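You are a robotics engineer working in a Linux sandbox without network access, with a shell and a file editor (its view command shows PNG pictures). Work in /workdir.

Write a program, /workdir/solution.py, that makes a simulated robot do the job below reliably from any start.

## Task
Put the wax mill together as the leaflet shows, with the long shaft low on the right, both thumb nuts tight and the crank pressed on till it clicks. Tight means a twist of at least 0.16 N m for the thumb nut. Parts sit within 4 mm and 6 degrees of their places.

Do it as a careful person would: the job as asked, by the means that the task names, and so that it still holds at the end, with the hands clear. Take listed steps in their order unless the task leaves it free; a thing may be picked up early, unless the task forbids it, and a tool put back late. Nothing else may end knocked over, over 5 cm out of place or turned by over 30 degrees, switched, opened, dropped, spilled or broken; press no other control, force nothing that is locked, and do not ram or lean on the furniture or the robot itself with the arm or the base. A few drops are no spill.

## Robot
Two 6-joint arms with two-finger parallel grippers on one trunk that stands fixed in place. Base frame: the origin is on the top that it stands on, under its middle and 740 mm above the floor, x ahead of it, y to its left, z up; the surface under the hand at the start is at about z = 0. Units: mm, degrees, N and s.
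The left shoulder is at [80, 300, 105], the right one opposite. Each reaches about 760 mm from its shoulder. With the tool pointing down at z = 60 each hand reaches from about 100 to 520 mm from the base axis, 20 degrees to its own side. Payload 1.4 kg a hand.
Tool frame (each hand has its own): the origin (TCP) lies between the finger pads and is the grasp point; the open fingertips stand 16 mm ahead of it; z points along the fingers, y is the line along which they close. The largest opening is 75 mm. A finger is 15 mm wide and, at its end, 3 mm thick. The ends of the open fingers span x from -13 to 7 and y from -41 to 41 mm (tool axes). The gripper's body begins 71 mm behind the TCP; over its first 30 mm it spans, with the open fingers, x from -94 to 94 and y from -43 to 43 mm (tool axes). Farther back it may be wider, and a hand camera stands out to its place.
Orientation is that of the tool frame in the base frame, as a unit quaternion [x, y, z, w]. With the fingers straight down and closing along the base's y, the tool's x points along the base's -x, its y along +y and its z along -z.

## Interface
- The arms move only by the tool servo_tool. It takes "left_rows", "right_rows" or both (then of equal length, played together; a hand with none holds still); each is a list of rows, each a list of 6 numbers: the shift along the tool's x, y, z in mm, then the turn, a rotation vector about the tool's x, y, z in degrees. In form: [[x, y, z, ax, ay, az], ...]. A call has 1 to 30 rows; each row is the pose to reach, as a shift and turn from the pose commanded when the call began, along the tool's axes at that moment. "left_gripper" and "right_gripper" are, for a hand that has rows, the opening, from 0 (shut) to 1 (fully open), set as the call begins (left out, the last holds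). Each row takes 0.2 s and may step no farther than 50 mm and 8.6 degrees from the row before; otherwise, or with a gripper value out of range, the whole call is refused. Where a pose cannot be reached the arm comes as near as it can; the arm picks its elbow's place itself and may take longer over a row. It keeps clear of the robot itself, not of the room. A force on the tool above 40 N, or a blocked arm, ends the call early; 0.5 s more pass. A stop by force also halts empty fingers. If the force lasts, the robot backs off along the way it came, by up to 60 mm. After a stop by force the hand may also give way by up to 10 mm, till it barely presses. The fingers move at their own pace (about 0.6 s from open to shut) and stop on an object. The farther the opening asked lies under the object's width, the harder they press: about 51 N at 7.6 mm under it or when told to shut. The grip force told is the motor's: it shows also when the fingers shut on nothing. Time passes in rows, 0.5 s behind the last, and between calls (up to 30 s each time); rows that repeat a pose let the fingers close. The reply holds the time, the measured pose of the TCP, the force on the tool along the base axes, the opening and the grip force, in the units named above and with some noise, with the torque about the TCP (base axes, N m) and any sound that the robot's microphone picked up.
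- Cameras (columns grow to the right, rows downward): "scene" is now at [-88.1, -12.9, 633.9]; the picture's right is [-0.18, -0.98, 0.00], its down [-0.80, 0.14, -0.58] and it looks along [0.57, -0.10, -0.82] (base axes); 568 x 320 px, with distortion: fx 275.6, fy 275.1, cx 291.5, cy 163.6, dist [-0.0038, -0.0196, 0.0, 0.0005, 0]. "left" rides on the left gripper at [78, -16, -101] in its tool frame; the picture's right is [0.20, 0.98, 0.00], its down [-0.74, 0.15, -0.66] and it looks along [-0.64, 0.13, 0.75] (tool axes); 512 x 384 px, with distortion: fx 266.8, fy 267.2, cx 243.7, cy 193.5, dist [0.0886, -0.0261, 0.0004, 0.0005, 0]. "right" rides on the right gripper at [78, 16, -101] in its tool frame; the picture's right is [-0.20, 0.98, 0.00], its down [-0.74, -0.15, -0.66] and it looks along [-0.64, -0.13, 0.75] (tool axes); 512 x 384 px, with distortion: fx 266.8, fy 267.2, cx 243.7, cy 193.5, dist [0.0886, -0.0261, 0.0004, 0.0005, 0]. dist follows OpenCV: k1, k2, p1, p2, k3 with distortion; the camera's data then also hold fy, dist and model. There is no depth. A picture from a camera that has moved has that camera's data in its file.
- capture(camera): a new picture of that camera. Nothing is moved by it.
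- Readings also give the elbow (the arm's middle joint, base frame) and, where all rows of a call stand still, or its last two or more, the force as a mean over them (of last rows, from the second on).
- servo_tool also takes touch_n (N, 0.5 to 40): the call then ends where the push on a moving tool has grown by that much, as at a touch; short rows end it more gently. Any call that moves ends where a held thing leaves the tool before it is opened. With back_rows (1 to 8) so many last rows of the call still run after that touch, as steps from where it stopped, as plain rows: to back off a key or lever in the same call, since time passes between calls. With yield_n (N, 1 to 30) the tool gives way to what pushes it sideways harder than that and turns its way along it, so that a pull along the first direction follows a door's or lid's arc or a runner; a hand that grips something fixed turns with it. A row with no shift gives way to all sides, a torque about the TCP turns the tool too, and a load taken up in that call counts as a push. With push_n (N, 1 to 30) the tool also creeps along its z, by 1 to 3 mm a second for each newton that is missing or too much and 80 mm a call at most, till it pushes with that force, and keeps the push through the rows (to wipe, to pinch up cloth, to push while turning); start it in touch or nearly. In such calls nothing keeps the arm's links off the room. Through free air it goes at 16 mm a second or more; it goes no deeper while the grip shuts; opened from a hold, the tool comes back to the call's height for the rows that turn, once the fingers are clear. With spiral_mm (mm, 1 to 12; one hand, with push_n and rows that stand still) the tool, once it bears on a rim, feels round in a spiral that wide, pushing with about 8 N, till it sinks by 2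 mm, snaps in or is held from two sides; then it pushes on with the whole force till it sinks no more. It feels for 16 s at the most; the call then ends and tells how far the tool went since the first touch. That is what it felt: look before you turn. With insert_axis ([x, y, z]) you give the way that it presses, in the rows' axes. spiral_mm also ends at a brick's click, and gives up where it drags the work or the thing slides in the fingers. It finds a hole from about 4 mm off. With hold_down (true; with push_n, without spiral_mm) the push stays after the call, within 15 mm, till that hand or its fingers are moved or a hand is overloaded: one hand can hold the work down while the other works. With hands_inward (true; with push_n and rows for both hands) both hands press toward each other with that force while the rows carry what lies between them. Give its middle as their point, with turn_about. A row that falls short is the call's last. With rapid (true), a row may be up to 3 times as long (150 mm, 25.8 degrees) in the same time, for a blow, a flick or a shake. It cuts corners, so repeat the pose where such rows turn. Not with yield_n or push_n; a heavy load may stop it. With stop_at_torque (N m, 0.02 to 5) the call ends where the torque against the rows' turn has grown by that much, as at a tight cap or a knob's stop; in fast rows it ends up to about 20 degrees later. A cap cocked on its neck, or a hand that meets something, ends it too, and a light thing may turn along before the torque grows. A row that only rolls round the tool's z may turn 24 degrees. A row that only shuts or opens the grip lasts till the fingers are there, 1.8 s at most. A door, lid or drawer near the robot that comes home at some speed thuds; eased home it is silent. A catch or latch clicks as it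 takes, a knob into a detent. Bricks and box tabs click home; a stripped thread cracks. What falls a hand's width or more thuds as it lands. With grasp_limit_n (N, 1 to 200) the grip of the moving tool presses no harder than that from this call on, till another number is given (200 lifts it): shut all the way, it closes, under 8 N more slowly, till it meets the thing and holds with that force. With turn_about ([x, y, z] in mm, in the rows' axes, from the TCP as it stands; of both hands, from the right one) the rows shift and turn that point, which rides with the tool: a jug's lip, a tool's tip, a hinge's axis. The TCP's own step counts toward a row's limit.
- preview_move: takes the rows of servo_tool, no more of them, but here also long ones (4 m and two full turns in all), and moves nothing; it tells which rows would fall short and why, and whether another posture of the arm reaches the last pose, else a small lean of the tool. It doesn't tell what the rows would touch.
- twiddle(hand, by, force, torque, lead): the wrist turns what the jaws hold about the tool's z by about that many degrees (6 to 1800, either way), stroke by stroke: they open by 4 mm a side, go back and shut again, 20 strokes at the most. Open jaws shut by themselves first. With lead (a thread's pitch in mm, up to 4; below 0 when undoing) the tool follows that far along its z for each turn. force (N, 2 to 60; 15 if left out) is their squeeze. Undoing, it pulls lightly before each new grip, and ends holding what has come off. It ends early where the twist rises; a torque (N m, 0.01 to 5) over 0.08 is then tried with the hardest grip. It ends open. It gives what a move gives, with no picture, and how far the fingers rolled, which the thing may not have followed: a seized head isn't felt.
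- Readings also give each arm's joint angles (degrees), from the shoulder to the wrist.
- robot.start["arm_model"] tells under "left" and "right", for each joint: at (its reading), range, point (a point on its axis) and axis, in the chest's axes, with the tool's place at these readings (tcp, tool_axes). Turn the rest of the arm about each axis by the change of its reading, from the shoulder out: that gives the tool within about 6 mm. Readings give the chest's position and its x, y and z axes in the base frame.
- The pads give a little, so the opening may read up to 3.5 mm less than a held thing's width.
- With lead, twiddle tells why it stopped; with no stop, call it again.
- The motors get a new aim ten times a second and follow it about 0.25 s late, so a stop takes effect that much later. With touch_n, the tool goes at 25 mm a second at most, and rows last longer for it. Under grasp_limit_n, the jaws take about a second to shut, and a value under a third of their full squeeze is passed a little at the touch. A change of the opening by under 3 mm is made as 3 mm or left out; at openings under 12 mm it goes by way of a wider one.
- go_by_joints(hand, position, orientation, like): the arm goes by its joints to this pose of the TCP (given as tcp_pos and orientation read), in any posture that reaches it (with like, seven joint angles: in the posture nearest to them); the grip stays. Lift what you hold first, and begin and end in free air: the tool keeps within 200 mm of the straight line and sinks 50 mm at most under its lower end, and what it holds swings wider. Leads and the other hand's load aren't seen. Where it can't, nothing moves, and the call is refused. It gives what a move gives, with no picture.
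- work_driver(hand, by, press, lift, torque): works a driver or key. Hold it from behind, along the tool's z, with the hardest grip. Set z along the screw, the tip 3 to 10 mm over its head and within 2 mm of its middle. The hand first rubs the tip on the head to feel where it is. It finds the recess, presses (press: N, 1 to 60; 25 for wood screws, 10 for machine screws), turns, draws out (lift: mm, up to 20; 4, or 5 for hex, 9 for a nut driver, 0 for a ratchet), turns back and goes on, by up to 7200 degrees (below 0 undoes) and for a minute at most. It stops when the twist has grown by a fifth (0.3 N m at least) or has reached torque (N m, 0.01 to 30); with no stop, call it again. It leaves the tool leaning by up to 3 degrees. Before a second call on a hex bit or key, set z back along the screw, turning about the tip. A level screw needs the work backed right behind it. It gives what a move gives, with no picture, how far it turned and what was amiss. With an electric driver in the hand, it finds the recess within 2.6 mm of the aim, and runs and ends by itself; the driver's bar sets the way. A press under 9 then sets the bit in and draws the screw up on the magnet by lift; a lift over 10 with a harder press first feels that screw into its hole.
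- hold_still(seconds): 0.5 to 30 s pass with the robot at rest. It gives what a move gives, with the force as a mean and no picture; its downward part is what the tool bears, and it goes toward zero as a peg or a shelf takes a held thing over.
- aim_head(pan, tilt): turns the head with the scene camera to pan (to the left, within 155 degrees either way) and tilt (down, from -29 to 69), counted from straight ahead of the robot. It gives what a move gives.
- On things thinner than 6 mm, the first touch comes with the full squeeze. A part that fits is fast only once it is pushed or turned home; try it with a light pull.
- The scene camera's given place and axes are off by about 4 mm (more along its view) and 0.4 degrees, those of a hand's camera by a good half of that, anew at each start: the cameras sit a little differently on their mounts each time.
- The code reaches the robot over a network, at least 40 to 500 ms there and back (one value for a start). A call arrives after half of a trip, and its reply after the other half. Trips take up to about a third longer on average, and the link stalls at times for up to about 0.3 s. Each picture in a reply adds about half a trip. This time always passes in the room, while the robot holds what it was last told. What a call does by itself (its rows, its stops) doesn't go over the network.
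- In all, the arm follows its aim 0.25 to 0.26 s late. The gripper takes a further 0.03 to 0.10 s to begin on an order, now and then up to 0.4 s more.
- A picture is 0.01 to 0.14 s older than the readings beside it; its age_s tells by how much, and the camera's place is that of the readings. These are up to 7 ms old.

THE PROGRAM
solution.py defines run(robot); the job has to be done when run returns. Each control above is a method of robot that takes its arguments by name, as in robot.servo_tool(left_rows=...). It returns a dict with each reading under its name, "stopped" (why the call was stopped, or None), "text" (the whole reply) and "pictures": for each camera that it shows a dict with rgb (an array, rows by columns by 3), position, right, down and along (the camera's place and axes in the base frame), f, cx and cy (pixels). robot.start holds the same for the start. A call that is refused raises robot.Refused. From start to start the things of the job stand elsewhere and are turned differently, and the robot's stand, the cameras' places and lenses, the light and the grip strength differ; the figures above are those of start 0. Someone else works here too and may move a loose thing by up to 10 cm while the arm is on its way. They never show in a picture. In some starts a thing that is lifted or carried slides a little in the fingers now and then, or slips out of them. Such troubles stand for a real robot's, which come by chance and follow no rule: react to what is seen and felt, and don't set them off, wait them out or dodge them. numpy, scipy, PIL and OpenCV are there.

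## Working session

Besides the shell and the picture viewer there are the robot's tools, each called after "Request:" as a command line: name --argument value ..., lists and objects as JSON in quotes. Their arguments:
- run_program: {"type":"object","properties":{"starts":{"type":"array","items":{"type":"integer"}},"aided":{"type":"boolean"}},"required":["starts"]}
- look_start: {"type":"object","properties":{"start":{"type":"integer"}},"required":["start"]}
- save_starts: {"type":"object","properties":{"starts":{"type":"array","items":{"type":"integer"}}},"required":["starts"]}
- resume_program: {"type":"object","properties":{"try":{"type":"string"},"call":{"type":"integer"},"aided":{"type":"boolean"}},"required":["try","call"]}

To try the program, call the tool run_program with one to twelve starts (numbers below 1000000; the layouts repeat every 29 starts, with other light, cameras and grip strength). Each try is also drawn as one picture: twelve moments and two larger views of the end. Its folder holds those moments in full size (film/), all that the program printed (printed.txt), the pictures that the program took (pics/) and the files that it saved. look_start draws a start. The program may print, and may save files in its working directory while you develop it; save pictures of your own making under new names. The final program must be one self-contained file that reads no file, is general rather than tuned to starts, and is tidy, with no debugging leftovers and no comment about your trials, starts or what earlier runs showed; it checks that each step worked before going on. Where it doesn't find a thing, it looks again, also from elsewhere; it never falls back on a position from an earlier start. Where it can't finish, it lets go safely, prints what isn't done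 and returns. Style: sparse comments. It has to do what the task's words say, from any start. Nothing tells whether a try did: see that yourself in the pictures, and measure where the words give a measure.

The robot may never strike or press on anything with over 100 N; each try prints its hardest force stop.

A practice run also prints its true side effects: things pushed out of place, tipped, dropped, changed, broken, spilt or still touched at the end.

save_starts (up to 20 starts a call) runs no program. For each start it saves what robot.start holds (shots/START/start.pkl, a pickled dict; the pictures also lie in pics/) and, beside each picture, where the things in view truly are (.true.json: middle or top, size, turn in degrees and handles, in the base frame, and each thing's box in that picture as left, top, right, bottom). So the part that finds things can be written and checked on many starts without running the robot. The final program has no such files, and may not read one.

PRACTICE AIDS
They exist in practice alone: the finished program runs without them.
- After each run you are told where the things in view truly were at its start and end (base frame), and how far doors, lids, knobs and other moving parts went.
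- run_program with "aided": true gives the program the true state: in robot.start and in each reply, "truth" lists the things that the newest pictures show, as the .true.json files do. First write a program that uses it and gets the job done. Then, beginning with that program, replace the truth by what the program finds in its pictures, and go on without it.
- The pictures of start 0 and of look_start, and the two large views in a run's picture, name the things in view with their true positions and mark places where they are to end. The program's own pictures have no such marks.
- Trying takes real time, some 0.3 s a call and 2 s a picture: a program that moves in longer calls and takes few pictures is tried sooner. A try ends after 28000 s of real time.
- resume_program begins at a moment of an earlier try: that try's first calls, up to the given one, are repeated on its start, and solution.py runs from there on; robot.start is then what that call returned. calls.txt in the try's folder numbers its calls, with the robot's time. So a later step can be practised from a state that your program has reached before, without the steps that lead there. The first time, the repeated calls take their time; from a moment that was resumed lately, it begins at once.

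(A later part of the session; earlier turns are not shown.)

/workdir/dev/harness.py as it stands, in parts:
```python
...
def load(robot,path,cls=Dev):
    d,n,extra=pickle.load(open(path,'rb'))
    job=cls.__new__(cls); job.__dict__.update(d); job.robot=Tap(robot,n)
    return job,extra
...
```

View /workdir/tmp/roller.png

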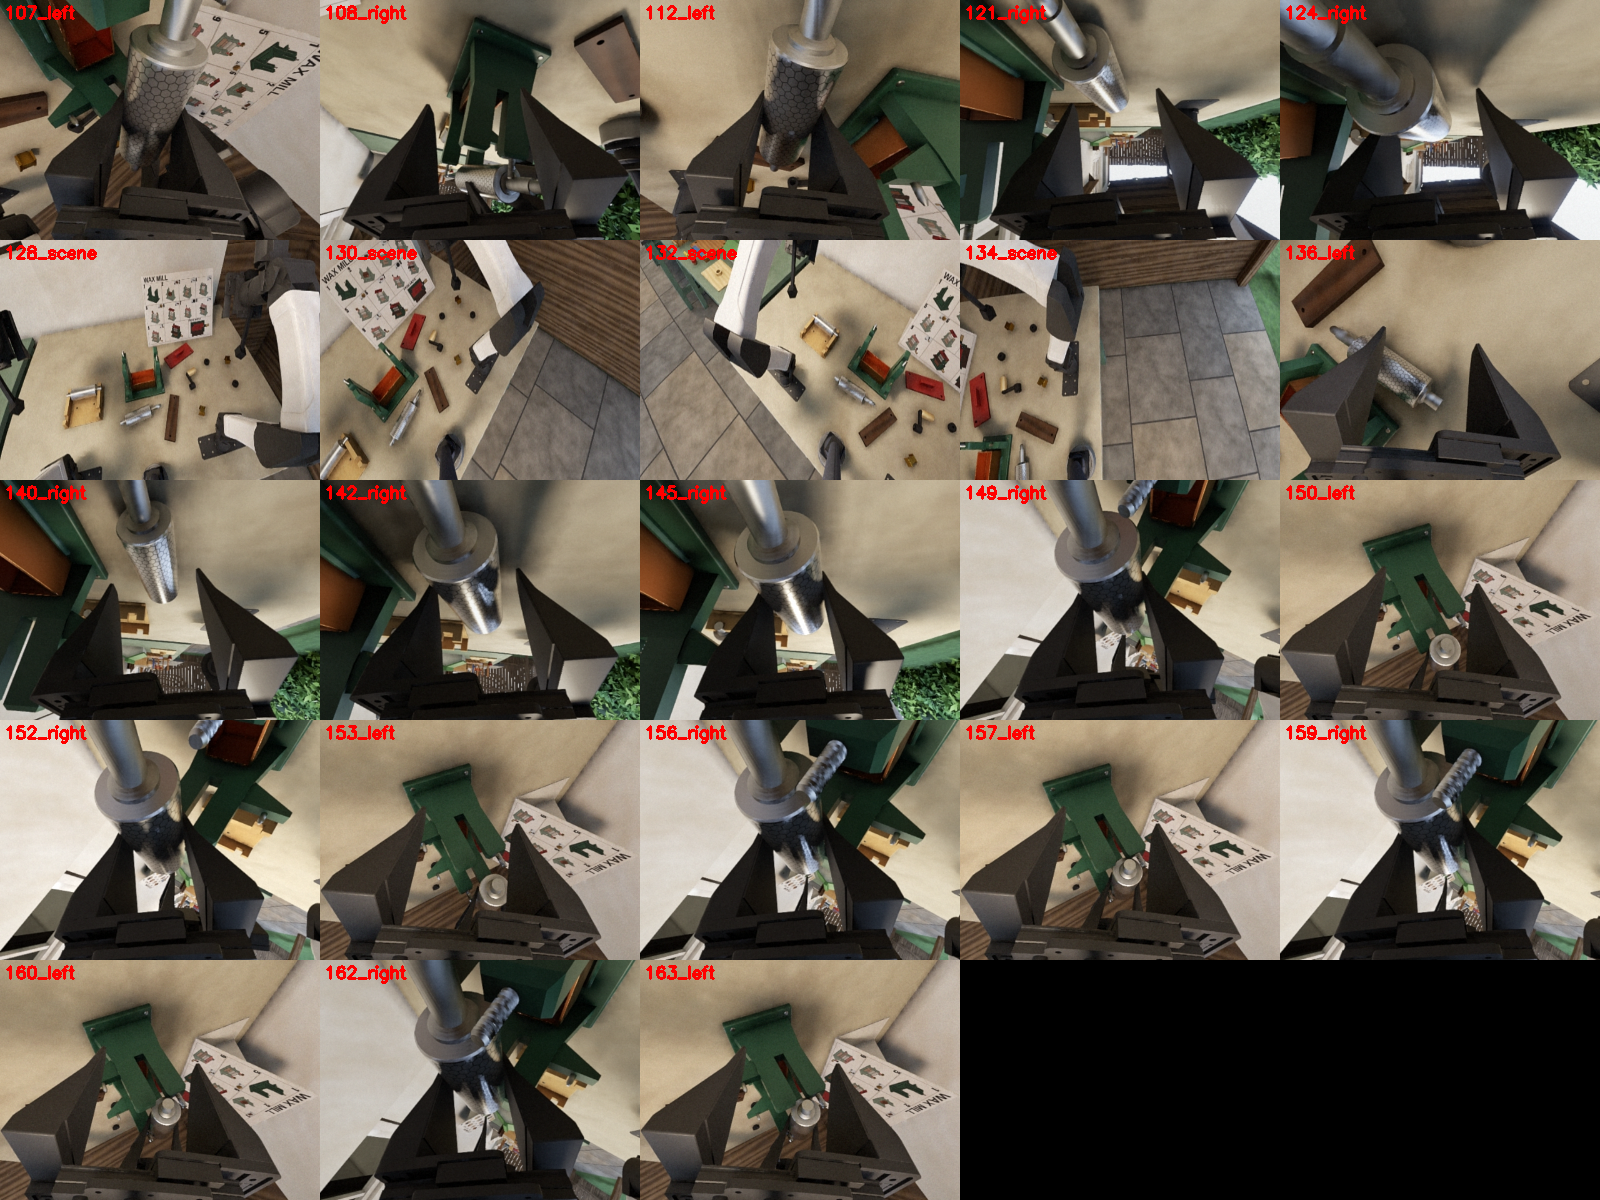

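View /workdir/tmp/hidden.png

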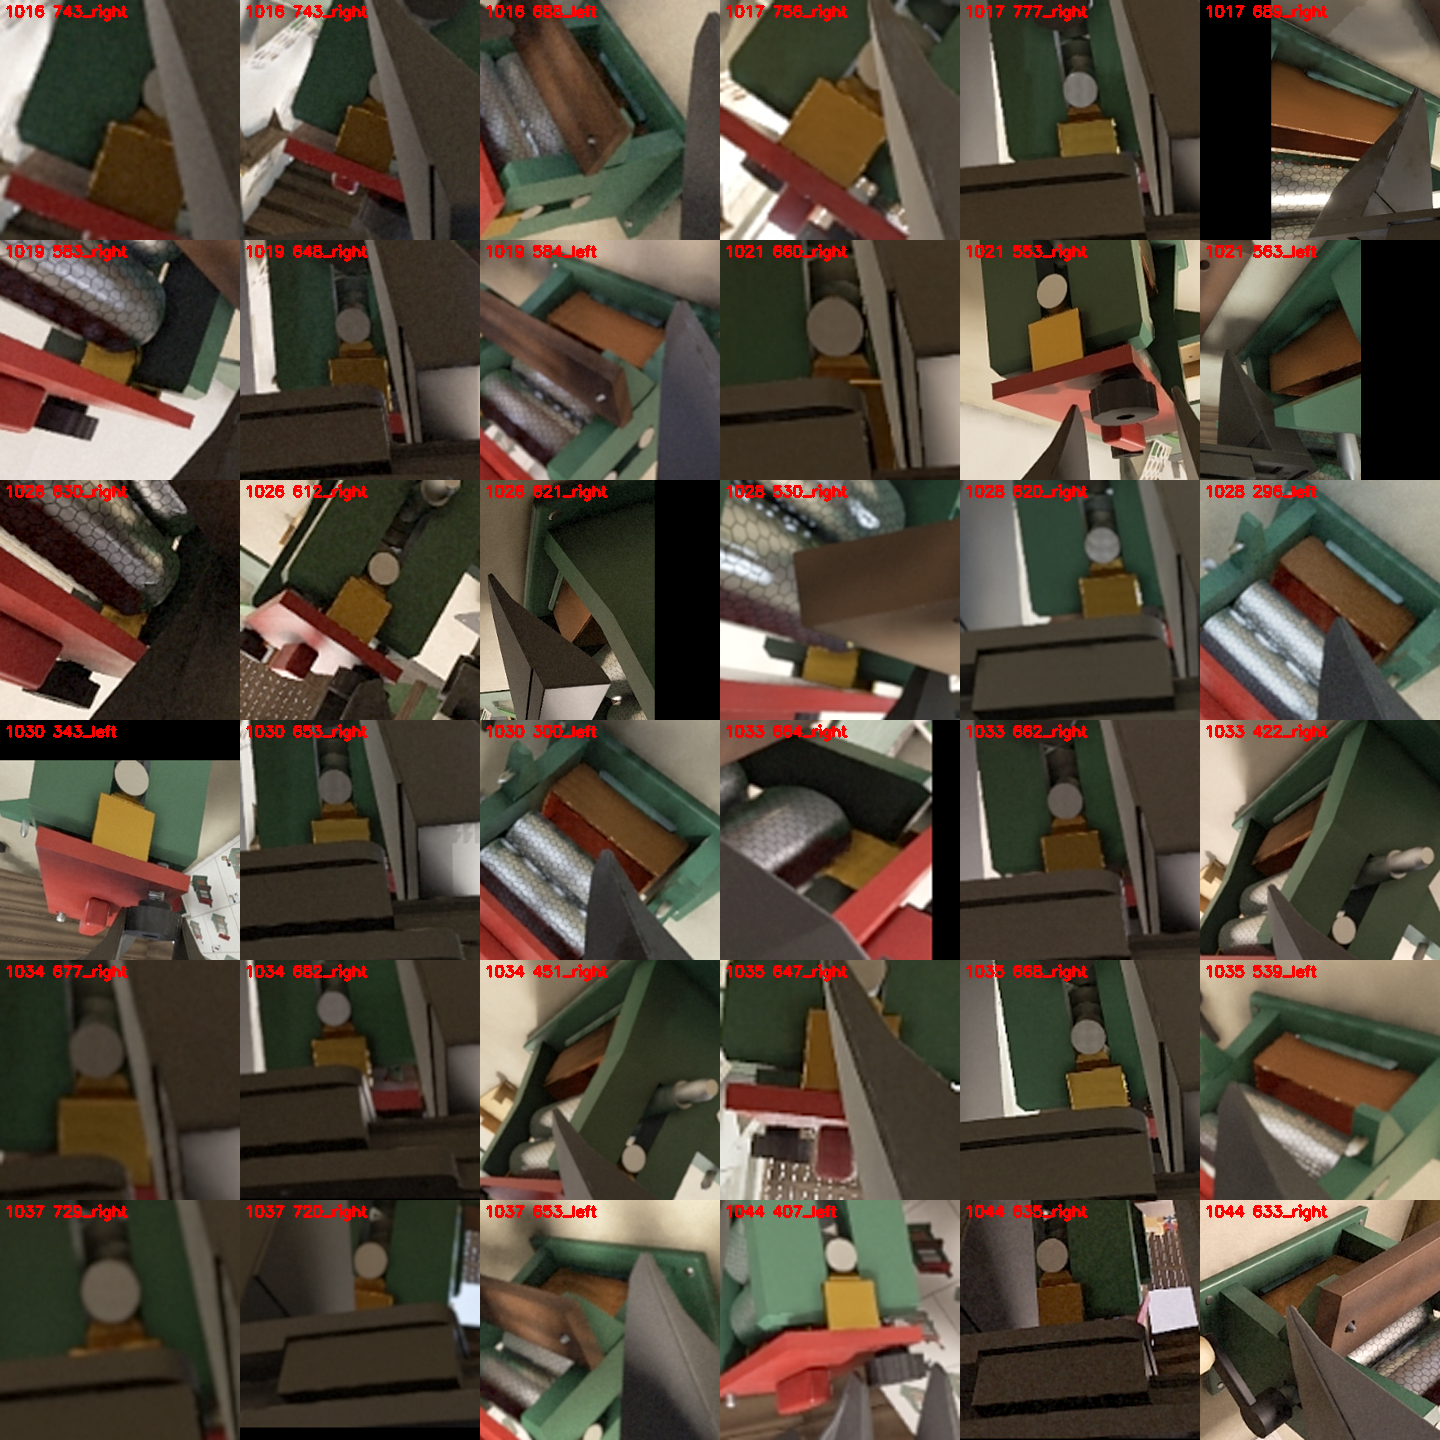

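```bash
cd /workdir && cat > tmp/t3.py <<'EOF'
import cv2,glob,numpy as np,os,json
mill={1016:(348,0),1017:(348,50),1019:(348,-50),1021:(298,-100),1026:(298,100),1028:(348,-50),1030:(348,50),1033:(348,50),1034:(348,0),1035:(348,50),1037:(298,-100),1044:(348,-50)}
tiles=[]
for k,(x,y) in mill.items():
    X=np.array([x,y+71,160.]); tile=np.zeros((320,320,3),np.uint8)
    for p in sorted(glob.glob(f'/workdir/runs/037_start{k}/pics/*_left.png'),reverse=True):
        c=json.load(open(p[:-4]+'.json')); d=X-c['position']; z=d@np.array(c['along'])
        if z<60 or z>260 or c['position'][1]<y+110: continue
        u=int(c['cx']+c['f']*(d@np.array(c['right']))/z); v=int(c['cy']+c['f']*(d@np.array(c['down']))/z); s=int(14*c['f']/z)+2
        if not(s<u<512-s and s<v<384-s): continue
        im=cv2.imread(p); h=cv2.cvtColor(im[v-s:v+s,u-s:u+s],cv2.COLOR_BGR2HSV)
        if ((h[...,0]>14)&(h[...,0]<30)&(h[...,1]>140)&(h[...,2]>45)).mean()<.2: continue
        s=int(60*c['f']/z); tile=cv2.resize(cv2.copyMakeBorder(im,s,s,s,s,0)[v:v+2*s,u:u+2*s],(320,320),interpolation=cv2.INTER_CUBIC)
        cv2.putText(tile,f'{k} {os.path.basename(p)[:-4]}',(4,16),0,.5,(0,0,255),2); break
    tiles.append(tile)
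cv2.imwrite('/workdir/tmp/left_block.png',np.vstack([np.hstack(tiles[i:i+4]) for i in range(0,12,4)]))
EOF
python3 tmp/t3.py; for r in runs/037_start*; do cmp solution.py $r/solution.py; done; echo compared
```

```text
compared
```

View /workdir/tmp/left_block.png

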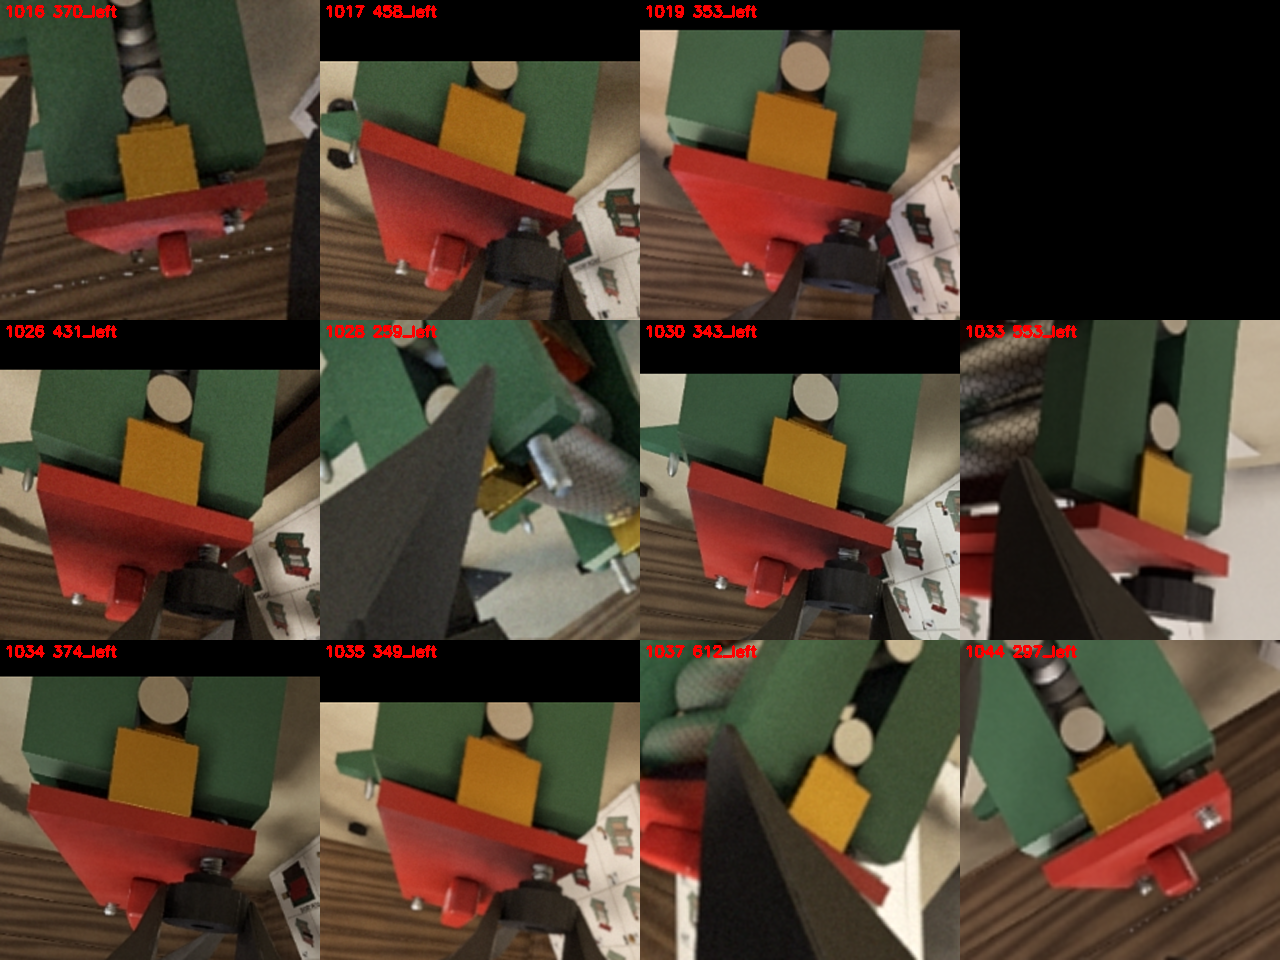

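```bash
cd /workdir && cat > tmp/t4.py <<'EOF'
import cv2,glob,numpy as np,os,json
X=np.array([298,-29,160.]); tiles=[]
for p in sorted(glob.glob('/workdir/runs/037_start1021/pics/*.png')):
    if int(os.path.basename(p)[:3])<260: continue
    c=json.load(open(p[:-4]+'.json')); d=X-c['position']; z=d@np.array(c['along'])
    if z<50 or z>300 or c['position'][1]<-60: continue
    u=int(c['cx']+c['f']*(d@np.array(c['right']))/z); v=int(c['cy']+c['f']*(d@np.array(c['down']))/z)
    if not(0<u<512 and 0<v<384): continue
    s=int(65*c['f']/z); t=cv2.resize(cv2.copyMakeBorder(cv2.imread(p),s,s,s,s,0)[v:v+2*s,u:u+2*s],(260,260),interpolation=cv2.INTER_CUBIC)
    cv2.putText(t,os.path.basename(p)[:-4],(4,16),0,.5,(0,0,255),2); tiles.append(t)
print(len(tiles)); tiles=tiles[::max(1,len(tiles)//15)][:15]
while len(tiles)%5: tiles.append(np.zeros_like(tiles[0]))
cv2.imwrite('/workdir/tmp/b1021.png',np.vstack([np.hstack(tiles[i:i+5]) for i in range(0,len(tiles),5)]))
EOF
python3 tmp/t4.py
```

```text
27
```

View /workdir/tmp/b1021.png

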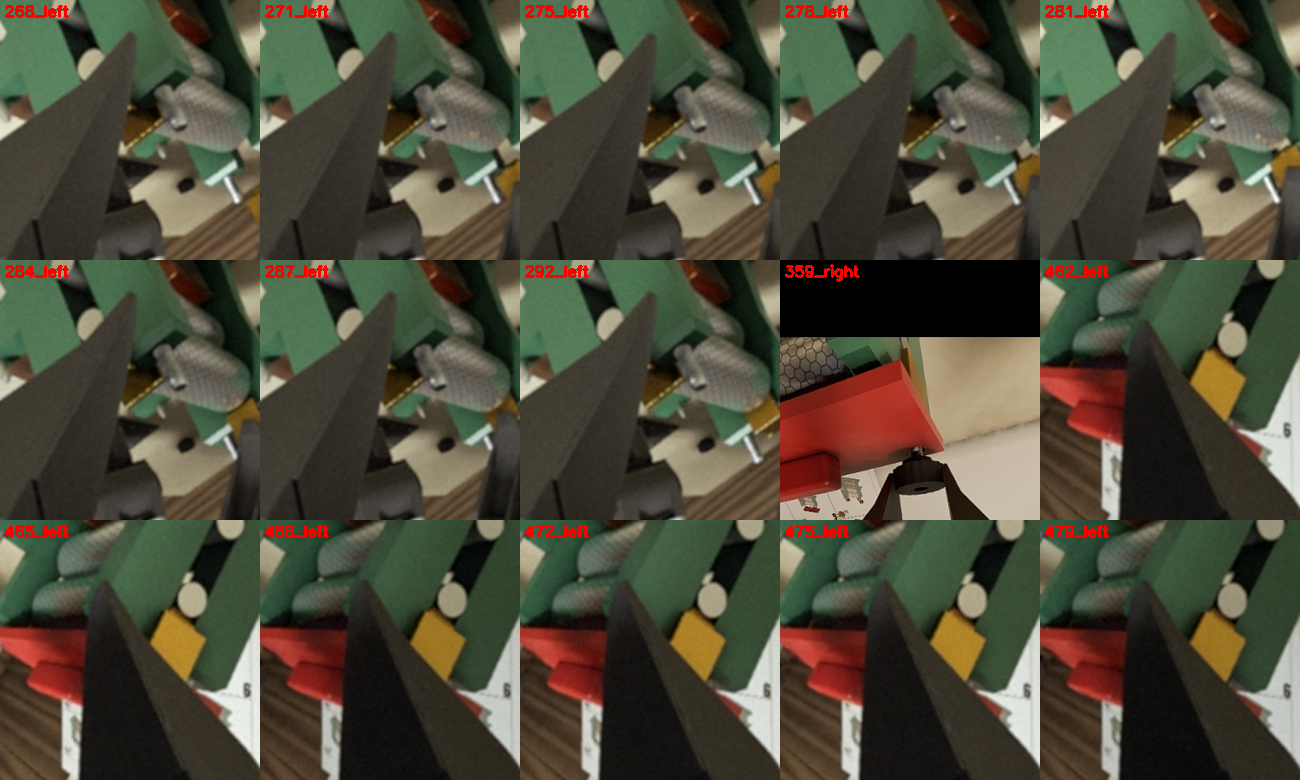

